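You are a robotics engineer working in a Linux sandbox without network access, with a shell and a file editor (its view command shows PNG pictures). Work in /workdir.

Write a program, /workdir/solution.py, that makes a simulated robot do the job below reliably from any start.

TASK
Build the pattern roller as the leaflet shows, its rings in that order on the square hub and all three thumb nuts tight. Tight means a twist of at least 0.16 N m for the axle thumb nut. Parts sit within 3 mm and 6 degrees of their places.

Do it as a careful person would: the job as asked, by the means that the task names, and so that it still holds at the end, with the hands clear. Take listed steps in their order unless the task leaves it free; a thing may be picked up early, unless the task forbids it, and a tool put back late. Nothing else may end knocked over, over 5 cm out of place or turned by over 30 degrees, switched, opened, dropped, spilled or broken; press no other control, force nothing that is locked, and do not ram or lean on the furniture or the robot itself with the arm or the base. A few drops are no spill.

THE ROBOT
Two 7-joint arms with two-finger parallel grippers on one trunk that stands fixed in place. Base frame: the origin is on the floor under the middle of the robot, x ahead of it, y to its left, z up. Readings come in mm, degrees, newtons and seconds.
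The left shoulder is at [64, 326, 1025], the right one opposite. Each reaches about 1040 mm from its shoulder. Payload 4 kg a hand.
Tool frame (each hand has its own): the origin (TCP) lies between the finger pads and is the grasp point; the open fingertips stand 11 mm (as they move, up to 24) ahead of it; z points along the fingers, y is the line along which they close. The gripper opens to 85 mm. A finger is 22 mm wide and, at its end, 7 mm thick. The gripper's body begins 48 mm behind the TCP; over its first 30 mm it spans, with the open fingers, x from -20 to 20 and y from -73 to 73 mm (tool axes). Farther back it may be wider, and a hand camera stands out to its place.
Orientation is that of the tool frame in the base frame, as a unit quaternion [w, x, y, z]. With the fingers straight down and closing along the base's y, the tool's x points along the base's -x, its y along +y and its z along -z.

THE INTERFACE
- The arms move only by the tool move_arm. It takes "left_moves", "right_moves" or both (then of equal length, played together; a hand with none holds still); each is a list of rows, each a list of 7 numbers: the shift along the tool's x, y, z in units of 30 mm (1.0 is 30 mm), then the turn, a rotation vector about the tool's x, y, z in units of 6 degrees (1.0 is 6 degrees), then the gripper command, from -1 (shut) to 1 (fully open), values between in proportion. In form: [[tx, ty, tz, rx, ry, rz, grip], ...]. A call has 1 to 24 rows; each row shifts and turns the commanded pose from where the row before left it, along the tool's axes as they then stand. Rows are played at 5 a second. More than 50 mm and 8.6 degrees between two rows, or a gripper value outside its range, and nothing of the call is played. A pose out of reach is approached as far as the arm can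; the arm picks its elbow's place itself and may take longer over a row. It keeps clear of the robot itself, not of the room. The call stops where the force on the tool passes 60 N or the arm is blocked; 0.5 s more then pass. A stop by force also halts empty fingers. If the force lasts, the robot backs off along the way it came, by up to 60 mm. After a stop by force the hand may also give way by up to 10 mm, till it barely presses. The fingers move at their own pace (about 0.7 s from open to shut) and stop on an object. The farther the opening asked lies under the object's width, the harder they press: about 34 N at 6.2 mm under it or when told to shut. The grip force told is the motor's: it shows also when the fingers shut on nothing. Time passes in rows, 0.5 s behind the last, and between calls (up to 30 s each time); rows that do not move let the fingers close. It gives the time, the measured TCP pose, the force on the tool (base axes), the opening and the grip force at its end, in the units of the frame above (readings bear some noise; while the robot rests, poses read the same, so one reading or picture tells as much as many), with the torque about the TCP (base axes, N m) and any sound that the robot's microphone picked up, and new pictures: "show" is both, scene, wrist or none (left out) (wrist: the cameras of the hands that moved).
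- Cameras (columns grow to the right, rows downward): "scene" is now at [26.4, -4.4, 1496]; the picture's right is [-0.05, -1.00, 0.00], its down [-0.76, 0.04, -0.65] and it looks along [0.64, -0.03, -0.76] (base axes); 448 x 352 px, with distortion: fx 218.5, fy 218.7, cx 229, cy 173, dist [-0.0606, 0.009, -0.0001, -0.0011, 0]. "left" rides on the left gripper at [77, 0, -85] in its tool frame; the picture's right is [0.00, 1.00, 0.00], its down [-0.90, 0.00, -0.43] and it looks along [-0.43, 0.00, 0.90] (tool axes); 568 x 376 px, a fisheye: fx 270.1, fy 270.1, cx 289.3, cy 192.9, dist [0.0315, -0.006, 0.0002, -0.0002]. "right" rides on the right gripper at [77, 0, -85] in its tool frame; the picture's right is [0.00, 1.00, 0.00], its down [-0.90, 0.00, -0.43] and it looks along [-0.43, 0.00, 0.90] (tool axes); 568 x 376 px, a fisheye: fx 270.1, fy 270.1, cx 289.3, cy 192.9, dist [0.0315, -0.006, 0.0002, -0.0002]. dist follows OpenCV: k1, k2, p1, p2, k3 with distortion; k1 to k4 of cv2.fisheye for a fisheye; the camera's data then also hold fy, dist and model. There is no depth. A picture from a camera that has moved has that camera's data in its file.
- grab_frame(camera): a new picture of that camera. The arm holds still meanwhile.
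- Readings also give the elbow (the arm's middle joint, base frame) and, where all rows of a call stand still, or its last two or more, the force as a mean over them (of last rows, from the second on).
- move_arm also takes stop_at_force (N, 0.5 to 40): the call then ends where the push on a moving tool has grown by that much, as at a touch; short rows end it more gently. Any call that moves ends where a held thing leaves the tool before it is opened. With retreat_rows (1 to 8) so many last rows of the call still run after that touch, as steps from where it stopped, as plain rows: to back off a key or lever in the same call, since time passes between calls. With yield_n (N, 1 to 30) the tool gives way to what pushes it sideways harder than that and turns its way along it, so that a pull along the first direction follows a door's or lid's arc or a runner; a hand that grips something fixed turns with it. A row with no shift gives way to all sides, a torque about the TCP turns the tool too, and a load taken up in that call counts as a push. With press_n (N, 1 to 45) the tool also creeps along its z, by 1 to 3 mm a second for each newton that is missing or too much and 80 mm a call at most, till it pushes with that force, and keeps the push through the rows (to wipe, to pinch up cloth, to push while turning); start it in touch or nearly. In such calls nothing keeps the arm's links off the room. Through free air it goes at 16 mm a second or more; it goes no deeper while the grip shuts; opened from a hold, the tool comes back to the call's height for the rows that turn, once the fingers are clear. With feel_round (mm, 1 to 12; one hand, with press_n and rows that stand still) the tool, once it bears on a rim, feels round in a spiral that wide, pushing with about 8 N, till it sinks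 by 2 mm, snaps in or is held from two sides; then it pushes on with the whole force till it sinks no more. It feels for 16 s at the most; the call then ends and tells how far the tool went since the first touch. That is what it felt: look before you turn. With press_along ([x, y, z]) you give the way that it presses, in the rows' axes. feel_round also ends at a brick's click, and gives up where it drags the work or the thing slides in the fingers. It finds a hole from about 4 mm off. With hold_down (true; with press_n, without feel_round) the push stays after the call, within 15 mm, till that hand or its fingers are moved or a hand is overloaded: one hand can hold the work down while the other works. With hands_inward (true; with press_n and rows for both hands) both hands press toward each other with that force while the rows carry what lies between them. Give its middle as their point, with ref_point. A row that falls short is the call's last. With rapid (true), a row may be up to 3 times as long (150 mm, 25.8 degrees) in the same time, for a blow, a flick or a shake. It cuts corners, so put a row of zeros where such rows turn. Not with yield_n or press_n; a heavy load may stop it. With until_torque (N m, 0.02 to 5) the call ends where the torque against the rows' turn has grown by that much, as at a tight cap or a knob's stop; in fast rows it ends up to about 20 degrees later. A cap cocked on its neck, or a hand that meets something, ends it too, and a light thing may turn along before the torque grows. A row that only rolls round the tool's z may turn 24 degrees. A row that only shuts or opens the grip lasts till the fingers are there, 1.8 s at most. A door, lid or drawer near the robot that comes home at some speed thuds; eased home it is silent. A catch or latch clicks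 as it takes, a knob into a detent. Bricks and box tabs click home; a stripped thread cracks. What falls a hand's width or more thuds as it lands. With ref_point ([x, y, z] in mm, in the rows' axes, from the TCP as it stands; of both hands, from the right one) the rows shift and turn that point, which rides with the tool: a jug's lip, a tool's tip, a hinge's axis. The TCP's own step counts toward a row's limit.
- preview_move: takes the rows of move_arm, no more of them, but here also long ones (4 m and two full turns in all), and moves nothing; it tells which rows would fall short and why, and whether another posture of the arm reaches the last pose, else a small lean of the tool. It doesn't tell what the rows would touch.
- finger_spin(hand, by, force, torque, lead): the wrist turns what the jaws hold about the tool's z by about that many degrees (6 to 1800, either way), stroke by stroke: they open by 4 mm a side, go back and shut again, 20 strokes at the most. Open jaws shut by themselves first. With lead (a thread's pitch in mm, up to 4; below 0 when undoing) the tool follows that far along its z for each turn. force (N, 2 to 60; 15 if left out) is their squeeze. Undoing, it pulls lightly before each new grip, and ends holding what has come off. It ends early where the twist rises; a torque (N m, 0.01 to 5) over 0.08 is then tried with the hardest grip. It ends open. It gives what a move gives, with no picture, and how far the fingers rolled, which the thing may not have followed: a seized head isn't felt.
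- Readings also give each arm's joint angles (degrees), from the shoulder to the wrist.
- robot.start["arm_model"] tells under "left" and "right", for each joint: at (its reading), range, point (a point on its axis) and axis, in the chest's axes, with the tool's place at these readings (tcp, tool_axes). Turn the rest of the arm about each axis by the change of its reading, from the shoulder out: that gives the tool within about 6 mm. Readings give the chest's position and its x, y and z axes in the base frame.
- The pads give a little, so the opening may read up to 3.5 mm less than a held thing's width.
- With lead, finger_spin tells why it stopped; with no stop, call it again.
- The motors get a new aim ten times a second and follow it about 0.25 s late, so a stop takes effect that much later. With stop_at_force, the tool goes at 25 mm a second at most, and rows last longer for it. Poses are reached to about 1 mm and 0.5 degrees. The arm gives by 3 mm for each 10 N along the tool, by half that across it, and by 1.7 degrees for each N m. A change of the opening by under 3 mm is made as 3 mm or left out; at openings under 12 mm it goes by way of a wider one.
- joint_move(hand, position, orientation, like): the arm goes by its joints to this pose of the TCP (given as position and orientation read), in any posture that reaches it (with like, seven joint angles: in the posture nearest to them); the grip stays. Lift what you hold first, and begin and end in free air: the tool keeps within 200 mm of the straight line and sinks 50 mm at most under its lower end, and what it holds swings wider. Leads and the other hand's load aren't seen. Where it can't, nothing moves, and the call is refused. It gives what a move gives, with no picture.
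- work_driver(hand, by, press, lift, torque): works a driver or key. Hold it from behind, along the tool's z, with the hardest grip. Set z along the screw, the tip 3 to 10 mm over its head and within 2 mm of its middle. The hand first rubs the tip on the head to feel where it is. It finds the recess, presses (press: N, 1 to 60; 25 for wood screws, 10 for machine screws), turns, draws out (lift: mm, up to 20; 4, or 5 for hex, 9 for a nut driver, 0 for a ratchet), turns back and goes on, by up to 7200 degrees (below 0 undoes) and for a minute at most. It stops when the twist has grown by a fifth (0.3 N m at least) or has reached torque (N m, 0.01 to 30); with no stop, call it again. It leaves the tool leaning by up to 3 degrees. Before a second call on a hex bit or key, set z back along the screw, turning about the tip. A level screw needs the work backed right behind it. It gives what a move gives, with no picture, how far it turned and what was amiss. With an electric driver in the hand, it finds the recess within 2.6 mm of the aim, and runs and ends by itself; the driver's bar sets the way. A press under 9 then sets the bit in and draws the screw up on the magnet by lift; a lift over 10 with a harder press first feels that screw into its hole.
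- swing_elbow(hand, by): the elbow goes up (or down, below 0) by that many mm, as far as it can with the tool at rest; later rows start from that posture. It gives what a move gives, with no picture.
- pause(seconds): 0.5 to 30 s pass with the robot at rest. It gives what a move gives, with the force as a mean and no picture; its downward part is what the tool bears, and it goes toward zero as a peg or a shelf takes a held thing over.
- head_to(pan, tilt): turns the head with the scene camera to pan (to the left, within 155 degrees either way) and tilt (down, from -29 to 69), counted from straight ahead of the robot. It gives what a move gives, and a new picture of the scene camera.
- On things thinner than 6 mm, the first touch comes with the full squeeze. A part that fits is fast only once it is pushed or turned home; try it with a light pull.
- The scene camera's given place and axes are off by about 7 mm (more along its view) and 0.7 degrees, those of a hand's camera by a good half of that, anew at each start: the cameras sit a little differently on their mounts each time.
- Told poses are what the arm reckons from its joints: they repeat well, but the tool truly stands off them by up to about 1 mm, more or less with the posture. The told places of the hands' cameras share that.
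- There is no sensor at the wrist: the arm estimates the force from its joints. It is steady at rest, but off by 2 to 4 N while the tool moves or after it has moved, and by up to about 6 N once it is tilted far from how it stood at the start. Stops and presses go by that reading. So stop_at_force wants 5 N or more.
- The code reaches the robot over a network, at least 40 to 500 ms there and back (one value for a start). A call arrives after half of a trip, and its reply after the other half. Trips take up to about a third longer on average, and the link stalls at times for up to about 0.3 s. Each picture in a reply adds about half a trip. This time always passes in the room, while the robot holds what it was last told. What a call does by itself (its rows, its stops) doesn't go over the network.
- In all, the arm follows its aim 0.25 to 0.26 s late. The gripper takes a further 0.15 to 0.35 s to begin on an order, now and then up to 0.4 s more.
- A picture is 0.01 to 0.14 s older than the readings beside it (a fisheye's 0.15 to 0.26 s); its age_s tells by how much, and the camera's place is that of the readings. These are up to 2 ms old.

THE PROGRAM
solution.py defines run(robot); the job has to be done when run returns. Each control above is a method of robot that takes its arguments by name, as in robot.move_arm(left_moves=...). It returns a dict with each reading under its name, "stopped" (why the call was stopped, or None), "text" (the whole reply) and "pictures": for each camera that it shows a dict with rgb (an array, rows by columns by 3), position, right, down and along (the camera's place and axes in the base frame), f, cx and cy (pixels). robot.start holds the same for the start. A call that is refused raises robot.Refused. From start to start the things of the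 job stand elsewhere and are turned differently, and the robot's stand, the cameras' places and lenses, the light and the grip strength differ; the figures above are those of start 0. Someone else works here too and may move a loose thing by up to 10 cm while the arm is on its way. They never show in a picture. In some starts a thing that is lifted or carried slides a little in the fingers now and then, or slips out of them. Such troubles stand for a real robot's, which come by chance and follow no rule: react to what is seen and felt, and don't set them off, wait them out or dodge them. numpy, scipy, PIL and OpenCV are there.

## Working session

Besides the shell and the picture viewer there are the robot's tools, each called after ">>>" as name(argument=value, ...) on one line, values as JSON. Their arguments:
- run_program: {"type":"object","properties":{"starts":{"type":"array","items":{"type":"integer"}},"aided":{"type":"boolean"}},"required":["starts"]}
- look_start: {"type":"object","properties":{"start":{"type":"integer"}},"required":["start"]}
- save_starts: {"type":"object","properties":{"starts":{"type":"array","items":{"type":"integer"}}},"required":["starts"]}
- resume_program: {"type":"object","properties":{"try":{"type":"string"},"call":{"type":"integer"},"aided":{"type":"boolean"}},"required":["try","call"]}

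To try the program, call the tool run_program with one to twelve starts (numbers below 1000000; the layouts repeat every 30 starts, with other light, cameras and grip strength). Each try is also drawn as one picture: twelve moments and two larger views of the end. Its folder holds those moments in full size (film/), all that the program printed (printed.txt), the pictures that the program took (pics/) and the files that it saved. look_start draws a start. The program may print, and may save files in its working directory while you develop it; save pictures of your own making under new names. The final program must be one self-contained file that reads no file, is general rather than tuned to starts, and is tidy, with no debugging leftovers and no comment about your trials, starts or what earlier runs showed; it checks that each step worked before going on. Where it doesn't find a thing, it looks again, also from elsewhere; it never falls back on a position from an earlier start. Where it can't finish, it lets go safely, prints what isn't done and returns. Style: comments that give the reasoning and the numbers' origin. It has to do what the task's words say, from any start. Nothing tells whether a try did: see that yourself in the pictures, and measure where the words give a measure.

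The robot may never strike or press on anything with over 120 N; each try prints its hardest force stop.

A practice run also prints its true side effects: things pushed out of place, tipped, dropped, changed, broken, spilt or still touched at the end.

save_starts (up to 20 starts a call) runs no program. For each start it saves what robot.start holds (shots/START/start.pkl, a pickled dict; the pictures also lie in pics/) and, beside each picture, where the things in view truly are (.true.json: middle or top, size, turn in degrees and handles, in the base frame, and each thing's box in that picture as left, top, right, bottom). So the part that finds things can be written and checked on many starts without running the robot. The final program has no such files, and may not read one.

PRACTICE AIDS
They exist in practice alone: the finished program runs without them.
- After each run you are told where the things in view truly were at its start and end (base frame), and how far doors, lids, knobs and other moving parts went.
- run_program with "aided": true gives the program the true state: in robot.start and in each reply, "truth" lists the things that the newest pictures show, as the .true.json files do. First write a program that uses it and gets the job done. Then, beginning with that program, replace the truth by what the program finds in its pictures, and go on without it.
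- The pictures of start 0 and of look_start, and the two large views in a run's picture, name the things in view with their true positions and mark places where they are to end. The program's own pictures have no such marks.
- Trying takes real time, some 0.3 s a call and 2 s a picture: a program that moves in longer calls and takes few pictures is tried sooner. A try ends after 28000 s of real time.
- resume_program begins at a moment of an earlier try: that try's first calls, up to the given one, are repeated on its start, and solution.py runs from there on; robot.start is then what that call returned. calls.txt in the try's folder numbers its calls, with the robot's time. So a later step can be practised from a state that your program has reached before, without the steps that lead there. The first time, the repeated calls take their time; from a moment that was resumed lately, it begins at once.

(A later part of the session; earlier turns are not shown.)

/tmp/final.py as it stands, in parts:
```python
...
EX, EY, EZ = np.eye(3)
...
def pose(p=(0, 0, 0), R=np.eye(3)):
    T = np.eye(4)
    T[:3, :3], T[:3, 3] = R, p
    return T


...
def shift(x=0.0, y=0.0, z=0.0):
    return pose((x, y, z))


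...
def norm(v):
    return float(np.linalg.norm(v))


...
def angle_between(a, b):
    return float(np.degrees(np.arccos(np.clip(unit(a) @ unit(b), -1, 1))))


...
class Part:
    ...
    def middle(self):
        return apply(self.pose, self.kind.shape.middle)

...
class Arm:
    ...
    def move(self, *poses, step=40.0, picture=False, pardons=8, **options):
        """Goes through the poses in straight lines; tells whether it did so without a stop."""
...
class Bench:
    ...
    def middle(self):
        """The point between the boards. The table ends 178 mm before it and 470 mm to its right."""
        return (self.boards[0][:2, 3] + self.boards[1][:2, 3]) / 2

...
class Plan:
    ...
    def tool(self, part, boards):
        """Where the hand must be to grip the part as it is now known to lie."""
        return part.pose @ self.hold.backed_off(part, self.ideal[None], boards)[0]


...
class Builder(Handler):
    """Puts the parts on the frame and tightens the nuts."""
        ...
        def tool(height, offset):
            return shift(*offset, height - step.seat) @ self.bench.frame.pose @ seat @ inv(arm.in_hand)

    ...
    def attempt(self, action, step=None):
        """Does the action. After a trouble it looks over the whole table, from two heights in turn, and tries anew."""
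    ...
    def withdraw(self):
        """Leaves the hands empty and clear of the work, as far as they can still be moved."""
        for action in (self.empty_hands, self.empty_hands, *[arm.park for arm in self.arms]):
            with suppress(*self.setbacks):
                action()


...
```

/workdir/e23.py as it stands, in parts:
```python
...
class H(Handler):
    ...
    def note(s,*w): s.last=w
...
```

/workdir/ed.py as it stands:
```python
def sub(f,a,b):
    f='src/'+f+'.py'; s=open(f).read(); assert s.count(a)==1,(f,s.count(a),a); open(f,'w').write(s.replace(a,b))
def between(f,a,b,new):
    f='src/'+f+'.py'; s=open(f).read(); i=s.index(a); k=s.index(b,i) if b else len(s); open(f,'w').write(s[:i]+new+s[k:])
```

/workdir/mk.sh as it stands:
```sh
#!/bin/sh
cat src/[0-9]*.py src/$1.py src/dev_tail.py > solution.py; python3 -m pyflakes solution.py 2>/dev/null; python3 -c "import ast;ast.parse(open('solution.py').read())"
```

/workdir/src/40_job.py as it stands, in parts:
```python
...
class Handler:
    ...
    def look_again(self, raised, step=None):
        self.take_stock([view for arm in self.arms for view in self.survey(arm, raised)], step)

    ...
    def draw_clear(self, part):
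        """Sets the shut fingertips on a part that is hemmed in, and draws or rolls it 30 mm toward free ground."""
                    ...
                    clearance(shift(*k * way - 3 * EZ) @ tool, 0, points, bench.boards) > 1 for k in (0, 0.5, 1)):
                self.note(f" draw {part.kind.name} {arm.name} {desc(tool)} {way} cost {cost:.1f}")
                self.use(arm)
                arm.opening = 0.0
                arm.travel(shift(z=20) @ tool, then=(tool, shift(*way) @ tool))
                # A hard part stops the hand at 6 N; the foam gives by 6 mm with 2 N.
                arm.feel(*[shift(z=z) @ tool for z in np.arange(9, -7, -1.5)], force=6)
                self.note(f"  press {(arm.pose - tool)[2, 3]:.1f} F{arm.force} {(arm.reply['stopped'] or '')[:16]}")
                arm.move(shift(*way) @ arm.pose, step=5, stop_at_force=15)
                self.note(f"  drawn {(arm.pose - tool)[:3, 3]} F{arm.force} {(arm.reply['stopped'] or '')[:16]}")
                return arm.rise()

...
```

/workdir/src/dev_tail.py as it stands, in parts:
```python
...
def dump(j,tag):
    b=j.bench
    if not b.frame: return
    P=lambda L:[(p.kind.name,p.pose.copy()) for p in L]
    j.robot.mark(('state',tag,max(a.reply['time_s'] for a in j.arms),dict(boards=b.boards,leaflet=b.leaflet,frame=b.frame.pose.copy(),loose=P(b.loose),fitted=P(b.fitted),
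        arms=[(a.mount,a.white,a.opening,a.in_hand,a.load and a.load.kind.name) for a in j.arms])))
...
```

>>> run_program(starts=[0,2,3,7,8,10,12,13], aided=true)

```text
start 0: the program ran to its end; ended at 387 s after 147 calls; force stops 0; side effects: none; picture: runs/031_start0/film.png
truly, at the start (base frame, mm): pattern roller frame middle [719.0, -42.0, 803.0], turned 10.0 degrees; square hub middle [718.0, 286.0, 798.0], turned -128.0 degrees; leaf ring middle [565.0, 372.0, 760.0], turned -95.0 degrees; ring spacer middle [654.0, 276.0, 752.0], turned -95.0 degrees; flower ring middle [710.0, 155.0, 762.0], turned -132.0 degrees; ring spacer middle [622.0, 178.0, 752.0], turned -10.0 degrees; leaf ring middle [656.0, 364.0, 760.0], turned -95.0 degrees; flanged bush middle [573.0, 280.0, 758.0], turned 179.0 degrees; foam feed sleeve middle [823.0, 371.0, 787.0], turned -86.0 degrees; flanged bush middle [552.0, 199.0, 760.0], turned -95.0 degrees; tie sleeve middle [685.0, -146.0, 752.0], turned -5.0 degrees; tie sleeve middle [669.0, -396.0, 765.0], turned -55.0 degrees; roller handle middle [758.0, -343.0, 763.0], turned 85.0 degrees; top plate middle [751.0, -254.0, 759.0], turned -95.0 degrees; axle thumb nut middle [510.0, -300.0, 747.0], turned -106.0 degrees; axle thumb nut middle [569.0, -193.0, 755.0], turned -60.0 degrees
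truly, at the end (base frame, mm): pattern roller frame middle [623.0, 25.0, 803.0], turned -30.0 degrees; square hub middle [718.0, 286.0, 798.0], turned -128.0 degrees; leaf ring middle [565.0, 372.0, 760.0], turned -95.0 degrees; ring spacer middle [654.0, 276.0, 752.0], turned -95.0 degrees; flower ring middle [710.0, 155.0, 762.0], turned -132.0 degrees; ring spacer middle [622.0, 178.0, 752.0], turned -10.0 degrees; leaf ring middle [657.0, 364.0, 760.0], turned -95.0 degrees; flanged bush middle [573.0, 280.0, 758.0], turned 179.0 degrees; foam feed sleeve middle [823.0, 371.0, 787.0], turned -86.0 degrees; flanged bush middle [552.0, 199.0, 760.0], turned -95.0 degrees; tie sleeve middle [685.0, -146.0, 752.0], turned -5.0 degrees; tie sleeve middle [669.0, -396.0, 765.0], turned -55.0 degrees; roller handle middle [536.0, -60.0, 755.0], turned 15.0 degrees; top plate middle [751.0, -254.0, 759.0], turned -95.0 degrees; axle thumb nut middle [510.0, -300.0, 747.0], turned -106.0 degrees; axle thumb nut middle [569.0, -193.0, 755.0], turned -60.0 degrees
386 END

start 2: the program ran to its end; ended at 390 s after 144 calls; force stops 0; side effects: none; picture: runs/031_start2/film.png
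truly, at the start (base frame, mm): pattern roller frame middle [684.0, -17.0, 803.0], turned -168.0 degrees; square hub middle [745.0, 377.0, 798.0], turned -136.0 degrees; leaf ring middle [611.0, 395.0, 760.0], turned 88.0 degrees; ring spacer middle [587.0, 258.0, 750.0], turned 177.0 degrees; flower ring middle [857.0, 177.0, 762.0], turned -174.0 degrees; ring spacer middle [697.0, 152.0, 752.0], turned -43.0 degrees; leaf ring middle [726.0, 285.0, 760.0], turned -37.0 degrees; flanged bush middle [640.0, 278.0, 758.0], turned -91.0 degrees; foam feed sleeve middle [860.0, 387.0, 790.0], turned 166.0 degrees; flanged bush middle [639.0, 193.0, 760.0], turned -91.0 degrees; tie sleeve middle [698.0, -210.0, 765.0], turned -4.0 degrees; tie sleeve middle [732.0, -359.0, 765.0], turned -72.0 degrees; roller handle middle [853.0, -404.0, 762.0], turned -131.0 degrees; top plate middle [782.0, -271.0, 759.0], turned -93.0 degrees; axle thumb nut middle [562.0, -317.0, 752.0], turned 75.0 degrees; axle thumb nut middle [604.0, -433.0, 755.0], turned 145.0 degrees
truly, at the end (base frame, mm): pattern roller frame middle [621.0, 23.0, 803.0], turned -30.0 degrees; square hub middle [745.0, 377.0, 798.0], turned -136.0 degrees; leaf ring middle [611.0, 395.0, 760.0], turned 88.0 degrees; ring spacer middle [587.0, 258.0, 750.0], turned 177.0 degrees; flower ring middle [857.0, 177.0, 762.0], turned -174.0 degrees; ring spacer middle [697.0, 152.0, 752.0], turned -43.0 degrees; leaf ring middle [726.0, 285.0, 760.0], turned -37.0 degrees; flanged bush middle [640.0, 278.0, 758.0], turned -91.0 degrees; foam feed sleeve middle [860.0, 387.0, 790.0], turned 166.0 degrees; flanged bush middle [639.0, 193.0, 760.0], turned -91.0 degrees; tie sleeve middle [698.0, -210.0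, 765.0], turned -4.0 degrees; tie sleeve middle [732.0, -359.0, 765.0], turned -72.0 degrees; roller handle middle [643.0, -139.0, 755.0], turned -64.0 degrees; top plate middle [782.0, -271.0, 759.0], turned -93.0 degrees; axle thumb nut middle [562.0, -317.0, 752.0], turned 75.0 degrees; axle thumb nut middle [604.0, -433.0, 755.0], turned 145.0 degrees
390 END

start 3: the program ran to its end; ended at 550 s after 183 calls; force stops 0; side effects: none; picture: runs/031_start3/film.png
truly, at the start (base frame, mm): pattern roller frame middle [668.0, -51.0, 803.0], turned -130.0 degrees; square hub middle [782.0, 268.0, 798.0], turned -45.0 degrees; leaf ring middle [526.0, 319.0, 760.0], turned -119.0 degrees; ring spacer middle [709.0, 195.0, 752.0], turned 103.0 degrees; flower ring middle [791.0, 94.0, 762.0], turned 94.0 degrees; ring spacer middle [679.0, 77.0, 750.0], turned 85.0 degrees; leaf ring middle [690.0, 288.0, 760.0], turned 115.0 degrees; flanged bush middle [574.0, 174.0, 758.0], turned 81.0 degrees; foam feed sleeve middle [810.0, 353.0, 787.0], turned 177.0 degrees; flanged bush middle [567.0, 130.0, 760.0], turned -90.0 degrees; tie sleeve middle [534.0, -352.0, 765.0], turned 174.0 degrees; tie sleeve middle [585.0, -455.0, 765.0], turned 35.0 degrees; roller handle middle [708.0, -420.0, 763.0], turned -94.0 degrees; top plate middle [737.0, -287.0, 759.0], turned -94.0 degrees; axle thumb nut middle [520.0, -440.0, 755.0], turned -178.0 degrees; axle thumb nut middle [597.0, -381.0, 755.0], turned 165.0 degrees
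truly, at the end (base frame, mm): pattern roller frame middle [598.0, -43.0, 803.0], turned -30.0 degrees; square hub middle [782.0, 268.0, 798.0], turned -45.0 degrees; leaf ring middle [526.0, 319.0, 760.0], turned -119.0 degrees; ring spacer middle [709.0, 195.0, 752.0], turned 103.0 degrees; flower ring middle [791.0, 94.0, 762.0], turned 94.0 degrees; ring spacer middle [679.0, 77.0, 750.0], turned 85.0 degrees; leaf ring middle [690.0, 288.0, 760.0], turned 115.0 degrees; flanged bush middle [574.0, 174.0, 758.0], turned 81.0 degrees; foam feed sleeve middle [810.0, 353.0, 787.0], turned 177.0 degrees; flanged bush middle [567.0, 130.0, 760.0], turned -90.0 degrees; tie sleeve middle [534.0, -352.0, 765.0], turned 174.0 degrees; tie sleeve middle [585.0, -455.0, 765.0], turned 35.0 degrees; roller handle middle [730.0, -78.0, 755.0], turned -30.0 degrees; top plate middle [737.0, -287.0, 759.0], turned -94.0 degrees; axle thumb nut middle [520.0, -440.0, 755.0], turned -178.0 degrees; axle thumb nut middle [597.0, -381.0, 755.0], turned 165.0 degrees
550 END

start 7: the program ran to its end; ended at 457 s after 164 calls; force stops 0; side effects: none; picture: runs/031_start7/film.png
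truly, at the start (base frame, mm): pattern roller frame middle [637.0, -27.0, 803.0], turned -178.0 degrees; square hub middle [759.0, 205.0, 798.0], turned -95.0 degrees; leaf ring middle [540.0, 227.0, 760.0], turned -99.0 degrees; ring spacer middle [635.0, 198.0, 752.0], turned -120.0 degrees; flower ring middle [746.0, 78.0, 762.0], turned -153.0 degrees; ring spacer middle [652.0, 124.0, 752.0], turned -95.0 degrees; leaf ring middle [681.0, 279.0, 760.0], turned 50.0 degrees; flanged bush middle [578.0, 85.0, 758.0], turned 97.0 degrees; foam feed sleeve middle [807.0, 338.0, 787.0], turned 156.0 degrees; flanged bush middle [558.0, 131.0, 760.0], turned -95.0 degrees; tie sleeve middle [568.0, -238.0, 765.0], turned -144.0 degrees; tie sleeve middle [661.0, -343.0, 765.0], turned -154.0 degrees; roller handle middle [721.0, -425.0, 763.0], turned -91.0 degrees; top plate middle [743.0, -290.0, 759.0], turned -91.0 degrees; axle thumb nut middle [560.0, -428.0, 755.0], turned 141.0 degrees; axle thumb nut middle [720.0, -507.0, 747.0], turned 64.0 degrees
truly, at the end (base frame, mm): pattern roller frame middle [609.0, -40.0, 803.0], turned -30.0 degrees; square hub middle [759.0, 205.0, 798.0], turned -95.0 degrees; leaf ring middle [540.0, 227.0, 760.0], turned -99.0 degrees; ring spacer middle [635.0, 198.0, 752.0], turned -120.0 degrees; flower ring middle [725.0, 84.0, 762.0], turned -117.0 degrees; ring spacer middle [652.0, 124.0, 752.0], turned -95.0 degrees; leaf ring middle [680.0, 278.0, 760.0], turned 48.0 degrees; flanged bush middle [578.0, 85.0, 758.0], turned 97.0 degrees; foam feed sleeve middle [807.0, 338.0, 787.0], turned 156.0 degrees; flanged bush middle [558.0, 131.0, 760.0], turned -95.0 degrees; tie sleeve middle [568.0, -238.0,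 765.0], turned -144.0 degrees; tie sleeve middle [661.0, -343.0, 765.0], turned -154.0 degrees; roller handle middle [709.0, -131.0, 755.0], turned -27.0 degrees; top plate middle [743.0, -290.0, 759.0], turned -91.0 degrees; axle thumb nut middle [560.0, -428.0, 755.0], turned 141.0 degrees; axle thumb nut middle [720.0, -507.0, 747.0], turned 64.0 degrees
457 END

start 8: the program ran to its end; ended at 459 s after 165 calls; force stops 0; side effects: none; picture: runs/031_start8/film.png
truly, at the start (base frame, mm): pattern roller frame middle [703.0, -52.0, 803.0], turned 131.0 degrees; square hub middle [673.0, 248.0, 798.0], turned 125.0 degrees; leaf ring middle [581.0, 344.0, 760.0], turned 114.0 degrees; ring spacer middle [512.0, 242.0, 749.0], turned -84.0 degrees; flower ring middle [746.0, 123.0, 760.0], turned 138.0 degrees; ring spacer middle [662.0, 180.0, 752.0], turned -90.0 degrees; leaf ring middle [678.0, 354.0, 760.0], turned -148.0 degrees; flanged bush middle [525.0, 154.0, 758.0], turned -85.0 degrees; foam feed sleeve middle [817.0, 290.0, 787.0], turned 76.0 degrees; flanged bush middle [567.0, 180.0, 760.0], turned -90.0 degrees; tie sleeve middle [760.0, -149.0, 752.0], turned -2.0 degrees; tie sleeve middle [627.0, -311.0, 765.0], turned 28.0 degrees; roller handle middle [566.0, -457.0, 755.0], turned 92.0 degrees; top plate middle [740.0, -250.0, 759.0], turned -94.0 degrees; axle thumb nut middle [535.0, -179.0, 755.0], turned -39.0 degrees; axle thumb nut middle [516.0, -286.0, 751.0], turned 158.0 degrees
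truly, at the end (base frame, mm): pattern roller frame middle [612.0, 40.0, 803.0], turned -29.0 degrees; square hub middle [673.0, 248.0, 798.0], turned 125.0 degrees; leaf ring middle [581.0, 344.0, 760.0], turned 114.0 degrees; ring spacer middle [512.0, 242.0, 749.0], turned -84.0 degrees; flower ring middle [746.0, 123.0, 760.0], turned 138.0 degrees; ring spacer middle [662.0, 180.0, 752.0], turned -90.0 degrees; leaf ring middle [678.0, 354.0, 760.0], turned -148.0 degrees; flanged bush middle [525.0, 154.0, 758.0], turned -85.0 degrees; foam feed sleeve middle [817.0, 290.0, 787.0], turned 76.0 degrees; flanged bush middle [567.0, 180.0, 760.0], turned -90.0 degrees; tie sleeve middle [760.0, -149.0, 752.0], turned -2.0 degrees; tie sleeve middle [627.0, -311.0, 765.0], turned 28.0 degrees; roller handle middle [638.0, -84.0, 755.0], turned -42.0 degrees; top plate middle [740.0, -250.0, 759.0], turned -94.0 degrees; axle thumb nut middle [535.0, -179.0, 755.0], turned -39.0 degrees; axle thumb nut middle [516.0, -286.0, 751.0], turned 158.0 degrees
458 END

start 10: the program ran to its end; ended at 487 s after 156 calls; force stops 0; side effects: none; picture: runs/031_start10/film.png
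truly, at the start (base frame, mm): pattern roller frame middle [608.0, -3.0, 803.0], turned 165.0 degrees; square hub middle [784.0, 266.0, 798.0], turned 67.0 degrees; leaf ring middle [565.0, 353.0, 760.0], turned -90.0 degrees; ring spacer middle [686.0, 288.0, 752.0], turned 24.0 degrees; flower ring middle [725.0, 130.0, 761.0], turned -139.0 degrees; ring spacer middle [639.0, 136.0, 752.0], turned -67.0 degrees; leaf ring middle [650.0, 376.0, 760.0], turned 5.0 degrees; flanged bush middle [508.0, 177.0, 754.0], turned 13.0 degrees; foam feed sleeve middle [821.0, 392.0, 787.0], turned 129.0 degrees; flanged bush middle [567.0, 180.0, 760.0], turned -90.0 degrees; tie sleeve middle [578.0, -384.0, 765.0], turned 35.0 degrees; tie sleeve middle [538.0, -173.0, 765.0], turned 112.0 degrees; roller handle middle [745.0, -418.0, 762.0], turned 111.0 degrees; top plate middle [743.0, -223.0, 759.0], turned -87.0 degrees; axle thumb nut middle [510.0, -370.0, 747.0], turned -84.0 degrees; axle thumb nut middle [669.0, -242.0, 755.0], turned 97.0 degrees
truly, at the end (base frame, mm): pattern roller frame middle [599.0, 19.0, 803.0], turned -30.0 degrees; square hub middle [784.0, 266.0, 798.0], turned 67.0 degrees; leaf ring middle [565.0, 353.0, 760.0], turned -90.0 degrees; ring spacer middle [686.0, 288.0, 752.0], turned 24.0 degrees; flower ring middle [725.0, 130.0, 761.0], turned -139.0 degrees; ring spacer middle [639.0, 136.0, 752.0], turned -67.0 degrees; leaf ring middle [650.0, 376.0, 760.0], turned 5.0 degrees; flanged bush middle [508.0, 177.0, 754.0], turned 13.0 degrees; foam feed sleeve middle [821.0, 392.0, 787.0], turned 129.0 degrees; flanged bush middle [567.0, 180.0, 760.0], turned -90.0 degrees; tie sleeve middle [578.0, -384.0, 765.0], turned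 35.0 degrees; tie sleeve middle [538.0, -173.0, 765.0], turned 112.0 degrees; roller handle middle [695.0, -78.0, 755.0], turned -179.0 degrees; top plate middle [743.0, -223.0, 759.0], turned -87.0 degrees; axle thumb nut middle [510.0, -370.0, 747.0], turned -84.0 degrees; axle thumb nut middle [669.0, -242.0, 755.0], turned 97.0 degrees
487 END

start 12: the program ran to its end; ended at 365 s after 130 calls; force stops 0; side effects: none; picture: runs/031_start12/film.png
truly, at the start (base frame, mm): pattern roller frame middle [700.0, 6.0, 803.0], turned -151.0 degrees; square hub middle [750.0, 251.0, 798.0], turned 94.0 degrees; leaf ring middle [517.0, 369.0, 759.0], turned 79.0 degrees; ring spacer middle [660.0, 268.0, 752.0], turned -91.0 degrees; flower ring middle [796.0, 147.0, 762.0], turned 111.0 degrees; ring spacer middle [587.0, 263.0, 752.0], turned 98.0 degrees; leaf ring middle [668.0, 372.0, 760.0], turned -18.0 degrees; flanged bush middle [634.0, 123.0, 754.0], turned 1.0 degrees; foam feed sleeve middle [817.0, 325.0, 787.0], turned 134.0 degrees; flanged bush middle [564.0, 184.0, 760.0], turned -91.0 degrees; tie sleeve middle [510.0, -389.0, 757.0], turned -77.0 degrees; tie sleeve middle [557.0, -444.0, 752.0], turned 176.0 degrees; roller handle middle [751.0, -380.0, 763.0], turned -36.0 degrees; top plate middle [767.0, -245.0, 759.0], turned -96.0 degrees; axle thumb nut middle [634.0, -210.0, 755.0], turned 95.0 degrees; axle thumb nut middle [674.0, -280.0, 755.0], turned 127.0 degrees
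truly, at the end (base frame, mm): pattern roller frame middle [610.0, -24.0, 803.0], turned -30.0 degrees; square hub middle [750.0, 251.0, 798.0], turned 94.0 degrees; leaf ring middle [517.0, 369.0, 759.0], turned 79.0 degrees; ring spacer middle [660.0, 268.0, 752.0], turned -91.0 degrees; flower ring middle [782.0, 146.0, 762.0], turned 109.0 degrees; ring spacer middle [587.0, 263.0, 752.0], turned 98.0 degrees; leaf ring middle [668.0, 372.0, 760.0], turned -18.0 degrees; flanged bush middle [634.0, 123.0, 754.0], turned 1.0 degrees; foam feed sleeve middle [817.0, 325.0, 787.0], turned 134.0 degrees; flanged bush middle [564.0, 184.0, 760.0], turned -91.0 degrees; tie sleeve middle [510.0, -389.0, 757.0], turned -77.0 degrees; tie sleeve middle [557.0, -444.0, 752.0], turned 176.0 degrees; roller handle middle [700.0, -102.0, 755.0], turned -88.0 degrees; top plate middle [767.0, -245.0, 759.0], turned -96.0 degrees; axle thumb nut middle [634.0, -210.0, 755.0], turned 95.0 degrees; axle thumb nut middle [674.0, -280.0, 755.0], turned 127.0 degrees
364 END

start 13: the program ran to its end; ended at 500 s after 171 calls; force stops 0; side effects: none; picture: runs/031_start13/film.png
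truly, at the start (base frame, mm): pattern roller frame middle [620.0, -179.0, 803.0], turned -118.0 degrees; square hub middle [774.0, 186.0, 798.0], turned 89.0 degrees; leaf ring middle [510.0, 103.0, 757.0], turned -1.0 degrees; ring spacer middle [638.0, 165.0, 752.0], turned 108.0 degrees; flower ring middle [796.0, 43.0, 762.0], turned -128.0 degrees; ring spacer middle [530.0, 289.0, 751.0], turned 17.0 degrees; leaf ring middle [667.0, 252.0, 760.0], turned -93.0 degrees; flanged bush middle [532.0, 199.0, 758.0], turned 79.0 degrees; foam feed sleeve middle [767.0, 246.0, 790.0], turned -93.0 degrees; flanged bush middle [567.0, 84.0, 760.0], turned -93.0 degrees; tie sleeve middle [656.0, -539.0, 765.0], turned -177.0 degrees; tie sleeve middle [834.0, -447.0, 752.0], turned -104.0 degrees; roller handle middle [670.0, -454.0, 763.0], turned 115.0 degrees; top plate middle [733.0, -355.0, 759.0], turned -90.0 degrees; axle thumb nut middle [650.0, -318.0, 755.0], turned -132.0 degrees; axle thumb nut middle [512.0, -289.0, 749.0], turned -24.0 degrees
truly, at the end (base frame, mm): pattern roller frame middle [600.0, -55.0, 803.0], turned -30.0 degrees; square hub middle [774.0, 186.0, 798.0], turned 89.0 degrees; leaf ring middle [510.0, 103.0, 757.0], turned -1.0 degrees; ring spacer middle [638.0, 165.0, 752.0], turned 108.0 degrees; flower ring middle [796.0, 43.0, 762.0], turned -128.0 degrees; ring spacer middle [530.0, 289.0, 751.0], turned 17.0 degrees; leaf ring middle [667.0, 252.0, 760.0], turned -93.0 degrees; flanged bush middle [500.0, 196.0, 751.0], turned 100.0 degrees; foam feed sleeve middle [767.0, 246.0, 790.0], turned -93.0 degrees; flanged bush middle [567.0, 84.0, 760.0], turned -93.0 degrees; tie sleeve middle [656.0, -539.0, 765.0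], turned -177.0 degrees; tie sleeve middle [834.0, -447.0, 752.0], turned -104.0 degrees; roller handle middle [564.0, -125.0, 755.0], turned -77.0 degrees; top plate middle [733.0, -355.0, 759.0], turned -90.0 degrees; axle thumb nut middle [650.0, -318.0, 755.0], turned -132.0 degrees; axle thumb nut middle [512.0, -289.0, 749.0], turned -24.0 degrees
500 END
```

```bash
cd /workdir; for s in 0 2 3 7 8 10 12 13; do echo == $s; grep -E "DRAW|draw|press|drawn|NOW|HANDLE|GOT|TROUBLE|cannot|plan handle" runs/031_start$s/notes.txt | cut -c1-140; done
```

```text
== 0
180 DRAW spacer [653.6 275.  752. ] tilt 0
180  draw spacer left az0/l0 [-15. -26.   0.] cost -15.5
187   press -0.5 F[-3.6  2.4 -1. ] stopped in row 1
188   drawn [-15.4 -25.7  -0.5] F[ 0.2  1.5 -0.8] 
190 DRAW nut [ 568.7 -192.6  755. ] tilt 0
190  draw nut right az0/l0 [-30.   0.   0.] cost -16.0
198   press -0.5 F[-0.2  0.   4.8] stopped in row 1
200   drawn [-29.8   0.6   0.1] F[0.7 1.1 1.6] 
202 DRAW hub [717.5 284.9 798. ] tilt 0
248 NOW spacer [-0.1  0.   0. ] tilt 0
248 NOW nut [-0.5 -0.2  0. ] tilt 0
248 NOW hub [ 0.1 -0.1 -0. ] tilt 0
248 cannot lay
307 HANDLE [ 757.1 -341.4  763. ] [  0.  -0. 100.]
307  plan handle right cost 2.3 at [ 757. -341.  763.] tilt 0 pick az-5/l24 put az-75/l24
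342  plan handle right cost 0.6 at [535. -60. 755.] tilt 0 pick az105/l35 put az60/l35
362 GOT IT
== 2
122 DRAW spacer [696.8 151.5 752. ] tilt 0
122  draw spacer left az-30/l0 [-26. -15.   0.] cost -15.4
136   press -0.4 F[-1.9 -1.6  2. ] stopped in row 1
138   drawn [-26.6 -14.7  -0.8] F[-0.8 -1.3 -1.1] 
139 DRAW foam [859.9 387.3 790. ] tilt 0
139 DRAW nut [ 739.3 -423.5  755. ] tilt 0
139  draw nut right az0/l20 [-30.   0.   0.] cost -15.0
157   press 3.4 F[ 1.2 -3.5  1.5] stopped in row 9
159   drawn [-29.5  -0.7   3.3] F[ 2.8 -1.6 -0.4] 
203 NOW spacer [0.2 0.4 0. ] tilt 0
203 NOW foam [-0.2  0.1  0. ] tilt 0
203 NOW nut [0.1 0.2 0. ] tilt 0
203  plan handle right cost 4.0 at [ 853. -404.  762.] tilt 6 pick az-45/l9s-30 put az30/l15s32
299 HANDLE [ 640.6 -116.3  754.5] [ 1.  99.8  6.1]
299  plan handle right cost 5.1 at [ 641. -116.  755.] tilt 86 pick az36/l-1s30 put az30/l0s-31
350  plan handle right cost 0.1 at [ 644. -141.  755.] tilt 0 pick az30/l35 put az60/l35
365 GOT IT
== 3
192 DRAW foam [809.9 353.  787.5] tilt 13
192 DRAW sleeve [ 586.  -456.1  765.5] tilt 0
192  draw sleeve right az0/l0 [-26. -15.   0.] cost -15.5
201   press -0.1 F[-0.5 -0.8  1. ] stopped in row 1
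202   drawn [-26.1 -15.7   0.8] F[ 0.3 -0.5  3.3] 
204 DRAW hub [781.7 267.6 798. ] tilt 0
253 NOW foam [-0.   0.1 -0.1] tilt 13
253 NOW sleeve [-0.6 -0.2  0. ] tilt 0
253 NOW hub [ 0.1  0.1 -0. ] tilt 0
253  plan handle right cost 3.9 at [ 708. -421.  763.] tilt 0 pick az-5/l0s30 put az15/l-0s-35
355 HANDLE [ 670.8 -153.   756.4] [-3.8 99.9 -1.8]
355  plan handle right cost 5.0 at [ 671. -153.  756.] tilt 91 pick az13/l2s-30 put az60/l-0s34
418  plan handle right cost 0.3 at [ 709. -131.  755.] tilt 0 pick az60/l35 put az60/l35
424 TROUBLE the handle is no longer where it was
478  plan handle right cost 0.3 at [732. -80. 755.] tilt 0 pick az61/l35 put az60/l35
524 GOT IT
== 7
192 DRAW nut [ 675.1 -473.8  755. ] tilt 0
192  draw nut right az0/l0 [-26. -15.   0.] cost -15.1
200   press -0.8 F[ 0.1 -1.9  1.8] stopped in row 1
202   drawn [-26.  -15.6  -0.4] F[-1.   0.5  0.5] 
204 DRAW leaf [680.4 278.2 760. ] tilt 0
204  draw leaf left az0/l0 [-30.   0.   0.] cost -16.0
213   press -0.6 F[-0.7  0.   2.7] stopped in row 1
215   drawn [-30.4  -0.1  -0.5] F[ 0.2 -0.1  4.1] 
216 DRAW flower [745.9  77.6 762. ] tilt 0
216  draw flower left az-30/l20 [-30.   0.   0.] cost -15.0
222   press 0.4 F[-1.  -0.2  1.8] stopped in row 1
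223   drawn [-29.9   0.2   0.7] F[-0.1 -0.8 -0.1] 
270 NOW nut [-0.3 -0.4  0. ] tilt 0
270 NOW leaf [-0.7 -0.7  0. ] tilt 0
270 NOW flower [-20.9   6.3  -0. ] tilt 0
270  plan handle right cost 4.0 at [ 722. -426.  763.] tilt 0 pick az-1/l-0s30 put az15/l-0s-35
362 HANDLE [ 689.3 -136.8  754.3] [  0.2 100.   -1. ]
362  plan handle right cost 5.8 at [ 689. -137.  754.] tilt 91 pick az13/l-0s-30 put az59/l0s34
420  plan handle right cost 0.3 at [ 709. -130.  755.] tilt 0 pick az60/l35 put az59/l35
433 GOT IT
== 8
169 DRAW sleeve [ 627.  -311.4  765.5] tilt 0
169  draw sleeve right az0/l0 [-26. -15.   0.] cost -14.6
180   press -0.8 F[ 0.7 -1.4  2.1] stopped in row 1
182   drawn [-26.4 -15.4  -0.5] F[ 1.2 -1.3  1. ] 
183 DRAW hub [671.9 247.6 798. ] tilt 0
183 DRAW bush [526.9 153.7 758.5] tilt 0
183  draw bush left az0/l0 [ 15. -26.   0.] cost -12.6
192   press -0.2 F[-0.6  1.1  0.4] stopped in row 1
194   drawn [ 14.8 -26.2  -0.2] F[-0.6  3.1  1.6] 
238 NOW sleeve [-0.1 -0.1  0. ] tilt 0
238 NOW hub [ 0.2 -0.3 -0. ] tilt 0
238 NOW bush [-0.4  0.4 -0. ] tilt 0
238  plan handle right cost 6.5 at [ 565. -457.  755.] tilt 0 pick az2/l0s-30 put az105/l-0s35
343 HANDLE [528.4 -32.  754.6] [   1.  -100.    -2.3]
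343  plan handle left cost 6.2 at [528. -32. 755.] tilt 91 pick az-78/l-1s-30 put az45/l-0s36
408  plan handle right cost 0.1 at [635. -84. 755.] tilt 0 pick az46/l35 put az60/l35
440 GOT IT
== 10
205 DRAW foam [820.2 391.5 786.7] tilt 11
205 DRAW bush [568.1 180.2 758.5] tilt 180
205 DRAW hub [783.4 266.3 798. ] tilt 0
261 NOW foam [ 0.4  0.5 -0.4] tilt 12
261 NOW bush [-59.1  -2.6  -2.5] tilt 12
261 NOW hub [ 0.8 -0.2 -0. ] tilt 0
261  plan handle right cost 3.8 at [ 746. -420.  761.] tilt 12 pick az20/l48s15 put az15/l45s-38
368 HANDLE [713.5 -76.7 754.8] [ -0.7 100.    1.7]
368  plan handle left cost 8.7 at [713. -77. 755.] tilt 89 pick az18/l-0s30 put az-90/l-0s-36
437  plan handle right cost 0.5 at [693. -75. 755.] tilt 0 pick az90/l35 put az60/l35
468 GOT IT
== 12
118 DRAW leaf [667.1 371.7 760. ] tilt 0
118  draw leaf left az0/l0 [-30.   0.   0.] cost -16.0
131   press -0.9 F[-1.8 -1.7  2. ] stopped in row 1
133   drawn [-30.   -0.1  -0.9] F[1.2 0.1 3.9] 
134 DRAW flower [795.  147.4 762. ] tilt 0
134  draw flower left az0/l20 [-30.   0.   0.] cost -14.9
140   press 1.5 F[-0.8 -0.5  3.1] stopped in row 8
142   drawn [-29.5   0.4   5.6] F[ 0.7 -1.   5.8] 
143 DRAW hub [749.3 251.4 798. ] tilt 0
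192 NOW leaf [0.1 0.3 0. ] tilt 0
192 NOW flower [-13.6  -0.8   0. ] tilt 0
192 NOW hub [0.6 0.  0. ] tilt 0
192  plan handle right cost 4.3 at [ 751. -379.  763.] tilt 0 pick az54/l0s30 put az0/l-0s-35
285 HANDLE [ 701.8 -103.1  755. ] [ -0.  -0. 100.]
285  plan handle right cost 0.1 at [ 702. -103.  755.] tilt 0 pick az2/l35 put az59/l35
339 GOT IT
== 13
120 DRAW sleeve [ 656.3 -541.1  765.5] tilt 0
120  draw sleeve right az-30/l0 [-30.   0.   0.] cost -15.9
131   press -0.7 F[0.8 1.1 1.2] stopped in row 1
133   drawn [-30.3  -0.6   0.2] F[ 2.2 -0.1  2. ] 
134 DRAW bush [532.  199.1 758.5] tilt 0
134  draw bush left az0/l0 [ -0. -30.   0.] cost -15.0
144   press -0.6 F[ 1.  -0.7  2.3] stopped in row 1
146   drawn [  0.5 -31.2   1. ] F[1.1 0.6 4. ] 
147 DRAW spacer [638.8 165.8 752. ] tilt 0
147  draw spacer left az-30/l0 [-30.   0.   0.] cost -16.0
153   press -0.3 F[ 0.8 -0.4  1.6] stopped in row 1
155   drawn [-30.3  -0.9  -0.1] F[ 1.4 -0.6 -0.6] 
205 NOW sleeve [0.3 0.3 0. ] tilt 0
205 NOW bush [-32.5  -2.1  -6. ] tilt 116
205 NOW spacer [-0.1 -0.5  0. ] tilt 0
205  plan handle right cost 6.1 at [ 669. -455.  763.] tilt 0 pick az25/l0s30 put az15/l-0s-35
309 HANDLE [ 595.9 -183.7  754.3] [  0.6 100.   -1.2]
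309  plan handle right cost 11.1 at [ 596. -184.  754.] tilt 91 pick az19/l0s-30 put az150/l-0s36
351 TROUBLE the right arm was stopped: stopped in row 6 (right hand): the held thing left the tool; the commanded pose is now the measured o
406  plan handle left cost 2.7 at [ 562. -127.  755.] tilt 0 pick az13/l24 put az-120/l24
467 GOT IT
```

```bash
cd /workdir && cat > /tmp/p.py <<'EOF'
from ed import *
sub('40_job','''                arm.move(shift(*way) @ arm.pose, step=5, stop_at_force=15)
''','''                # The pads grip better than the ground does, as long as they bear on the part: 8 N is twice
                # what the force reading wanders.
                arm.move(*[arm.pose] * 5, shift(*way) @ arm.pose, step=4, press_n=8, press_along=(-tool[2, :3]).tolist())
''')
EOF
python3 - < /tmp/p.py
cat > src/t16.py <<'EOF'
TAIL=1
def main(robot):
    rng=np.random.default_rng(int(abs(robot.start['left_position'][0]*robot.start['right_position'][1]*10))+1)
    j=Builder(robot); b=j.bench
    j.attempt(lambda:None); dump(j,19)
    P=[p for p in b.loose if p.kind.name not in('hub','plate')]; rng.shuffle(P)
    P=sorted(P,key=lambda p:abs(p.pose[2,2])>.7)[:5]; S=[p.middle.copy() for p in P]
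    def draw(p):
        j.note('DRAW',p.kind.name,p.middle,f'tilt {angle_between(p.pose[:3,2],EZ):.0f}'); j.draw_clear(p)
    for p in P: j.attempt(partial(draw,p))
    j.look_again(0); dump(j,18)
    for q,s in zip(P,S):
        p=min([p for p in b.loose if p.kind is q.kind],key=lambda p:norm(p.middle-s),default=None)
        j.note('NOW',q.kind.name,p and p.middle-s,p and f'tilt {angle_between(p.pose[:3,2],EZ):.0f}')
    j.withdraw(); j.note('END')
EOF
./mk.sh t16; (timeout 560 python3 e23.py 030s10:1517:0 030s10:1411:0 030s10:1811:0 030s15:235:0 030s15:326:0 030s12:725:0 > o1.txt 2>&1 &)
```

```text
(no output)
```

>>> run_program(starts=[0,8,12,13], aided=true)

```text
start 0: the program ran to its end; ended at 260 s after 83 calls; force stops 0; side effects: none; picture: runs/032_start0/film.png
truly, at the start (base frame, mm): pattern roller frame middle [719.0, -42.0, 803.0], turned 10.0 degrees; square hub middle [718.0, 286.0, 798.0], turned -128.0 degrees; leaf ring middle [565.0, 372.0, 760.0], turned -95.0 degrees; ring spacer middle [654.0, 276.0, 752.0], turned -95.0 degrees; flower ring middle [710.0, 155.0, 762.0], turned -132.0 degrees; ring spacer middle [622.0, 178.0, 752.0], turned -10.0 degrees; leaf ring middle [656.0, 364.0, 760.0], turned -95.0 degrees; flanged bush middle [573.0, 280.0, 758.0], turned 179.0 degrees; foam feed sleeve middle [823.0, 371.0, 787.0], turned -86.0 degrees; flanged bush middle [552.0, 199.0, 760.0], turned -95.0 degrees; tie sleeve middle [685.0, -146.0, 752.0], turned -5.0 degrees; tie sleeve middle [669.0, -396.0, 765.0], turned -55.0 degrees; roller handle middle [758.0, -343.0, 763.0], turned 85.0 degrees; top plate middle [751.0, -254.0, 759.0], turned -95.0 degrees; axle thumb nut middle [510.0, -300.0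, 747.0], turned -106.0 degrees; axle thumb nut middle [569.0, -193.0, 755.0], turned -60.0 degrees
truly, at the end (base frame, mm): pattern roller frame middle [719.0, -42.0, 803.0], turned 10.0 degrees; square hub middle [718.0, 286.0, 798.0], turned -128.0 degrees; leaf ring middle [565.0, 372.0, 760.0], turned -95.0 degrees; ring spacer middle [654.0, 276.0, 752.0], turned -95.0 degrees; flower ring middle [710.0, 155.0, 762.0], turned -132.0 degrees; ring spacer middle [622.0, 178.0, 752.0], turned -10.0 degrees; leaf ring middle [656.0, 364.0, 760.0], turned -95.0 degrees; flanged bush middle [573.0, 280.0, 758.0], turned 179.0 degrees; foam feed sleeve middle [823.0, 371.0, 787.0], turned -86.0 degrees; flanged bush middle [552.0, 199.0, 760.0], turned -95.0 degrees; tie sleeve middle [677.0, -131.0, 752.0], turned 0.0 degrees; tie sleeve middle [669.0, -396.0, 765.0], turned -55.0 degrees; roller handle middle [758.0, -343.0, 763.0], turned 85.0 degrees; top plate middle [751.0, -254.0, 759.0], turned -95.0 degrees; axle thumb nut middle [510.0, -300.0, 747.0], turned -106.0 degrees; axle thumb nut middle [569.0, -193.0, 755.0], turned -60.0 degrees
260 END

start 8: the program ran to its end; ended at 313 s after 89 calls; force stops 0; side effects: none; picture: runs/032_start8/film.png
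truly, at the start (base frame, mm): pattern roller frame middle [703.0, -52.0, 803.0], turned 131.0 degrees; square hub middle [673.0, 248.0, 798.0], turned 125.0 degrees; leaf ring middle [581.0, 344.0, 760.0], turned 114.0 degrees; ring spacer middle [512.0, 242.0, 749.0], turned -84.0 degrees; flower ring middle [746.0, 123.0, 760.0], turned 138.0 degrees; ring spacer middle [662.0, 180.0, 752.0], turned -90.0 degrees; leaf ring middle [678.0, 354.0, 760.0], turned -148.0 degrees; flanged bush middle [525.0, 154.0, 758.0], turned -85.0 degrees; foam feed sleeve middle [817.0, 290.0, 787.0], turned 76.0 degrees; flanged bush middle [567.0, 180.0, 760.0], turned -90.0 degrees; tie sleeve middle [760.0, -149.0, 752.0], turned -2.0 degrees; tie sleeve middle [627.0, -311.0, 765.0], turned 28.0 degrees; roller handle middle [566.0, -457.0, 755.0], turned 92.0 degrees; top plate middle [740.0, -250.0, 759.0], turned -94.0 degrees; axle thumb nut middle [535.0, -179.0, 755.0], turned -39.0 degrees; axle thumb nut middle [516.0, -286.0, 751.0], turned 158.0 degrees
truly, at the end (base frame, mm): pattern roller frame middle [703.0, -52.0, 803.0], turned 131.0 degrees; square hub middle [673.0, 248.0, 798.0], turned 125.0 degrees; leaf ring middle [581.0, 344.0, 760.0], turned 114.0 degrees; ring spacer middle [512.0, 242.0, 749.0], turned -84.0 degrees; flower ring middle [746.0, 123.0, 760.0], turned 138.0 degrees; ring spacer middle [662.0, 180.0, 752.0], turned -90.0 degrees; leaf ring middle [678.0, 354.0, 760.0], turned -148.0 degrees; flanged bush middle [525.0, 154.0, 758.0], turned -85.0 degrees; foam feed sleeve middle [817.0, 290.0, 787.0], turned 76.0 degrees; flanged bush middle [567.0, 180.0, 760.0], turned -90.0 degrees; tie sleeve middle [773.0, -127.0, 752.0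], turned -4.0 degrees; tie sleeve middle [627.0, -311.0, 765.0], turned 28.0 degrees; roller handle middle [566.0, -457.0, 755.0], turned 92.0 degrees; top plate middle [740.0, -250.0, 759.0], turned -94.0 degrees; axle thumb nut middle [535.0, -179.0, 755.0], turned -39.0 degrees; axle thumb nut middle [516.0, -286.0, 751.0], turned 158.0 degrees
313 END

start 12: the program ran to its end; ended at 303 s after 103 calls; force stops 0; side effects: none; picture: runs/032_start12/film.png
truly, at the start (base frame, mm): pattern roller frame middle [700.0, 6.0, 803.0], turned -151.0 degrees; square hub middle [750.0, 251.0, 798.0], turned 94.0 degrees; leaf ring middle [517.0, 369.0, 759.0], turned 79.0 degrees; ring spacer middle [660.0, 268.0, 752.0], turned -91.0 degrees; flower ring middle [796.0, 147.0, 762.0], turned 111.0 degrees; ring spacer middle [587.0, 263.0, 752.0], turned 98.0 degrees; leaf ring middle [668.0, 372.0, 760.0], turned -18.0 degrees; flanged bush middle [634.0, 123.0, 754.0], turned 1.0 degrees; foam feed sleeve middle [817.0, 325.0, 787.0], turned 134.0 degrees; flanged bush middle [564.0, 184.0, 760.0], turned -91.0 degrees; tie sleeve middle [510.0, -389.0, 757.0], turned -77.0 degrees; tie sleeve middle [557.0, -444.0, 752.0], turned 176.0 degrees; roller handle middle [751.0, -380.0, 763.0], turned -36.0 degrees; top plate middle [767.0, -245.0, 759.0], turned -96.0 degrees; axle thumb nut middle [634.0, -210.0, 755.0], turned 95.0 degrees; axle thumb nut middle [674.0, -280.0, 755.0], turned 127.0 degrees
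truly, at the end (base frame, mm): pattern roller frame middle [700.0, 6.0, 803.0], turned -151.0 degrees; square hub middle [751.0, 251.0, 798.0], turned 94.0 degrees; leaf ring middle [517.0, 369.0, 759.0], turned 79.0 degrees; ring spacer middle [660.0, 266.0, 752.0], turned -91.0 degrees; flower ring middle [796.0, 147.0, 762.0], turned 111.0 degrees; ring spacer middle [587.0, 263.0, 752.0], turned 98.0 degrees; leaf ring middle [668.0, 372.0, 760.0], turned -18.0 degrees; flanged bush middle [634.0, 123.0, 754.0], turned 1.0 degrees; foam feed sleeve middle [817.0, 325.0, 787.0], turned 134.0 degrees; flanged bush middle [564.0, 184.0, 760.0], turned -91.0 degrees; tie sleeve middle [510.0, -389.0, 757.0], turned -77.0 degrees; tie sleeve middle [548.0, -463.0, 752.0], turned 175.0 degrees; roller handle middle [751.0, -380.0, 763.0], turned -35.0 degrees; top plate middle [767.0, -245.0, 759.0], turned -96.0 degrees; axle thumb nut middle [634.0, -211.0, 755.0], turned 95.0 degrees; axle thumb nut middle [674.0, -280.0, 755.0], turned 127.0 degrees
302 END

start 13: the program ran to its end; ended at 303 s after 86 calls; force stops 0; side effects: none; picture: runs/032_start13/film.png
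truly, at the start (base frame, mm): pattern roller frame middle [620.0, -179.0, 803.0], turned -118.0 degrees; square hub middle [774.0, 186.0, 798.0], turned 89.0 degrees; leaf ring middle [510.0, 103.0, 757.0], turned -1.0 degrees; ring spacer middle [638.0, 165.0, 752.0], turned 108.0 degrees; flower ring middle [796.0, 43.0, 762.0], turned -128.0 degrees; ring spacer middle [530.0, 289.0, 751.0], turned 17.0 degrees; leaf ring middle [667.0, 252.0, 760.0], turned -93.0 degrees; flanged bush middle [532.0, 199.0, 758.0], turned 79.0 degrees; foam feed sleeve middle [767.0, 246.0, 790.0], turned -93.0 degrees; flanged bush middle [567.0, 84.0, 760.0], turned -93.0 degrees; tie sleeve middle [656.0, -539.0, 765.0], turned -177.0 degrees; tie sleeve middle [834.0, -447.0, 752.0], turned -104.0 degrees; roller handle middle [670.0, -454.0, 763.0], turned 115.0 degrees; top plate middle [733.0, -355.0, 759.0], turned -90.0 degrees; axle thumb nut middle [650.0, -318.0, 755.0], turned -132.0 degrees; axle thumb nut middle [512.0, -289.0, 749.0], turned -24.0 degrees
truly, at the end (base frame, mm): pattern roller frame middle [620.0, -179.0, 803.0], turned -118.0 degrees; square hub middle [774.0, 186.0, 798.0], turned 89.0 degrees; leaf ring middle [510.0, 103.0, 757.0], turned -1.0 degrees; ring spacer middle [638.0, 165.0, 752.0], turned 108.0 degrees; flower ring middle [796.0, 43.0, 762.0], turned -128.0 degrees; ring spacer middle [530.0, 289.0, 751.0], turned 17.0 degrees; leaf ring middle [667.0, 252.0, 760.0], turned -93.0 degrees; flanged bush middle [532.0, 199.0, 758.0], turned 79.0 degrees; foam feed sleeve middle [767.0, 246.0, 790.0], turned -93.0 degrees; flanged bush middle [567.0, 84.0, 760.0], turned -93.0 degrees; tie sleeve middle [655.0, -539.0, 765.0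], turned -177.0 degrees; tie sleeve middle [847.0, -405.0, 752.0], turned -101.0 degrees; roller handle middle [670.0, -454.0, 763.0], turned 115.0 degrees; top plate middle [733.0, -355.0, 759.0], turned -90.0 degrees; axle thumb nut middle [650.0, -318.0, 755.0], turned -132.0 degrees; axle thumb nut middle [512.0, -289.0, 749.0], turned -24.0 degrees
303 END
```

```bash
cd /workdir; for s in 0 8 12 13; do echo == $s; grep -E "DRAW|draw|press|drawn|NOW|TROUBLE" runs/032_start$s/notes.txt | cut -c1-140; done; cat o1.txt
```

```text
== 0
56 DRAW sleeve [ 684.1 -146.6  753. ] tilt 90
56  draw sleeve right az0/l0 [-26.  15.   0.] cost -12.6
93   press -2.2 F[-0.4  1.8  1.5] stopped in row 1
97   drawn [-23.2  12.2  -1.7] F[ 2.3 -3.   7.2] 
99 TROUBLE the right arm fell short
159 DRAW sleeve [ 684.1 -146.6  753. ] tilt 90
159 DRAW bush [572.9 279.1 758.5] tilt 0
159 DRAW foam [822.4 370.2 786.3] tilt 11
159 DRAW bush [552.2 198.9 758.5] tilt 180
159 DRAW leaf [564.4 370.7 760. ] tilt 0
223 NOW sleeve [-7.7 15.  -0. ] tilt 89
223 NOW bush [-0.5 -0.4  0. ] tilt 0
223 NOW foam [-0.4 -0.2  0. ] tilt 12
223 NOW bush [-0.4 -0.8  0. ] tilt 180
223 NOW leaf [ 0.  -0.3  0. ] tilt 0
== 8
60 DRAW sleeve [ 760.5 -150.2  752.8] tilt 90
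60  draw sleeve right az60/l20 [15. 26.  0.] cost -10.9
98   press 0.7 F[ 0.8 -0.4  1.5] stopped in row 1
101   drawn [17.2 23.6  0.4] F[-2.2 -2.7  7.8] 
103 TROUBLE the right arm fell short
167 DRAW sleeve [ 760.5 -150.2  752.8] tilt 90
167  draw sleeve right az30/l40 [-15.  26.   0.] cost 5.2
205   press -6.7 F[2.3 0.6 1.8] 
208   drawn [-13.1  23.6 -19. ] F[ 2.1 -2.3  4.7] 
210 DRAW sleeve [ 627.3 -311.5  765.5] tilt 0
210 DRAW nut [ 535.2 -179.2  755. ] tilt 0
210 DRAW leaf [677.6 353.4 760. ] tilt 0
210 DRAW flower [745.8 122.5 759.6] tilt 12
271 NOW sleeve [13.5 22.1  0.2] tilt 90
271 NOW sleeve [-0.1  0.1  0. ] tilt 0
271 NOW nut [-0.3  0.1 -0. ] tilt 0
271 NOW leaf [-0.1  0.1 -0. ] tilt 0
271 NOW flower [-0.1 -0.   0.1] tilt 12
== 12
56 DRAW sleeve [ 556.7 -443.2  753. ] tilt 89
56  draw sleeve right az0/l0 [-15. -26.   0.] cost -12.8
93   press -1.9 F[0.5 3.2 1. ] stopped in row 1
96   drawn [-12.8 -21.9  -2. ] F[1.6 6.6 7.4] 
97 DRAW spacer [659.1 268.5 752. ] tilt 0
97  draw spacer left az0/l0 [ -0. -30.   0.] cost -15.0
114   press -0.7 F[-1.7 -0.1  1.6] stopped in row 1
117   drawn [  1.4 -27.1  -0.8] F[0.6 2.2 7.9] 
119 DRAW foam [816.1 325.9 786.6] tilt 13
119 DRAW handle [ 750.7 -379.7  763. ] tilt 0
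119  draw handle right az0/l20 [-30.   0.   0.] cost -14.2
135   press 3.5 F[-1.1  0.6 -0.5] stopped in row 8
138   drawn [-29.9   1.4  -3.1] F[-0.9  2.3  3.9] 
139 DRAW leaf [667.2 372.5 760. ] tilt 0
139  draw leaf left az0/l0 [-30.   0.   0.] cost -16.0
147   press -0.8 F[-2.4  0.3  2.5] stopped in row 1
150   drawn [-26.3  -0.3  -1. ] F[ 2.2 -1.9  7.6] 
152 TROUBLE the left arm fell short
196 DRAW leaf [667.2 372.5 760. ] tilt 0
267 NOW sleeve [ -8.1 -19.4   0.3] tilt 91
267 NOW spacer [-0.2 -1.4  0. ] tilt 0
267 NOW foam [ 0.4 -0.3 -0.1] tilt 13
267 NOW handle [ 0.7 -0.5 -0. ] tilt 0
267 NOW leaf [-0.6 -0.1  0. ] tilt 0
== 13
58 DRAW sleeve [ 833.7 -449.8  753.1] tilt 89
58  draw sleeve right az0/l20 [30.  0.  0.] cost -9.5
96   press 1.3 F[ 0.8 -0.2  2.1] stopped in row 1
99   drawn [ 29.4  -1.3 -16. ] F[-0.1  0.9 -0.1] 
101 DRAW foam [767.2 246.7 790. ] tilt 0
101 DRAW sleeve [ 655.9 -541.9  765.5] tilt 0
101  draw sleeve right az-30/l0 [-30.   0.   0.] cost -15.9
108   press -0.7 F[0.8 0.1 3.4] stopped in row 1
111   drawn [-28.1  -3.    0.8] F[ 2.7 -1.9  8.8] 
112 TROUBLE the right arm fell short
175 DRAW sleeve [ 655.9 -541.9  765.5] tilt 0
175 DRAW bush [568.1  83.8 758.5] tilt 180
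175 DRAW spacer [530.6 288.8 750.7] tilt 18
259 NOW sleeve [13.7 43.1  0.1] tilt 89
259 NOW foam [0.1 0.1 0. ] tilt 0
259 NOW sleeve [0.1 0.3 0. ] tilt 0
259 NOW bush [-0.2 -0.3  0. ] tilt 180
259 NOW spacer [-0.3 -0.1  0.2] tilt 19
030s10:1517:0 nut on the tie post at 118.5 mm 12s n=1 frame [639.  18. 739.] 0.57 nut100
   nut [599. -45. 754.] tilt 77 s1.00
030s10:1411:0 nut on the tie post at 118.5 mm 53s n=1 frame [639.  18. 737.] 0.53 nut54
   nut [558. 206. 755.] tilt 180 s0.54
030s10:1811:0 nut on the tie post at 118.5 mm 14s n=1 frame [638.  18. 739.] 0.56 nut74
   nut [606. -32. 754.] tilt 82 s0.74
030s15:235:0 bush on the foam axle at 5 mm 46s n=15 frame [585. -72. 738.] 0.76 foa77 lea89 lea87 flo78 pla81 nut86 nut84 nut84 spa83 spa82 bus80 hub84 sle68 han66 bus85
   bush [568. 130. 759.] tilt 180 s0.80
   bush [592. -32. 754.] tilt 115 s0.85
030s15:326:0 bush on the foam axle at 5 mm 127s n=15 frame [585. -72. 738.] 0.80 foa77 lea89 lea75 flo80 sle75 pla74 nut88 nut85 nut73 spa80 spa82 bus76 hub83 han62 bus79
   bush [568. 130. 759.] tilt 180 s0.76
   bush [592. -31. 755.] tilt 116 s0.79
030s12:725:0 foam on the foam axle at 13 mm 179s n=7 frame [565. -90. 739.] 0.43 sle79 pla75 han68 nut88 nut85 nut83 bus64
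```

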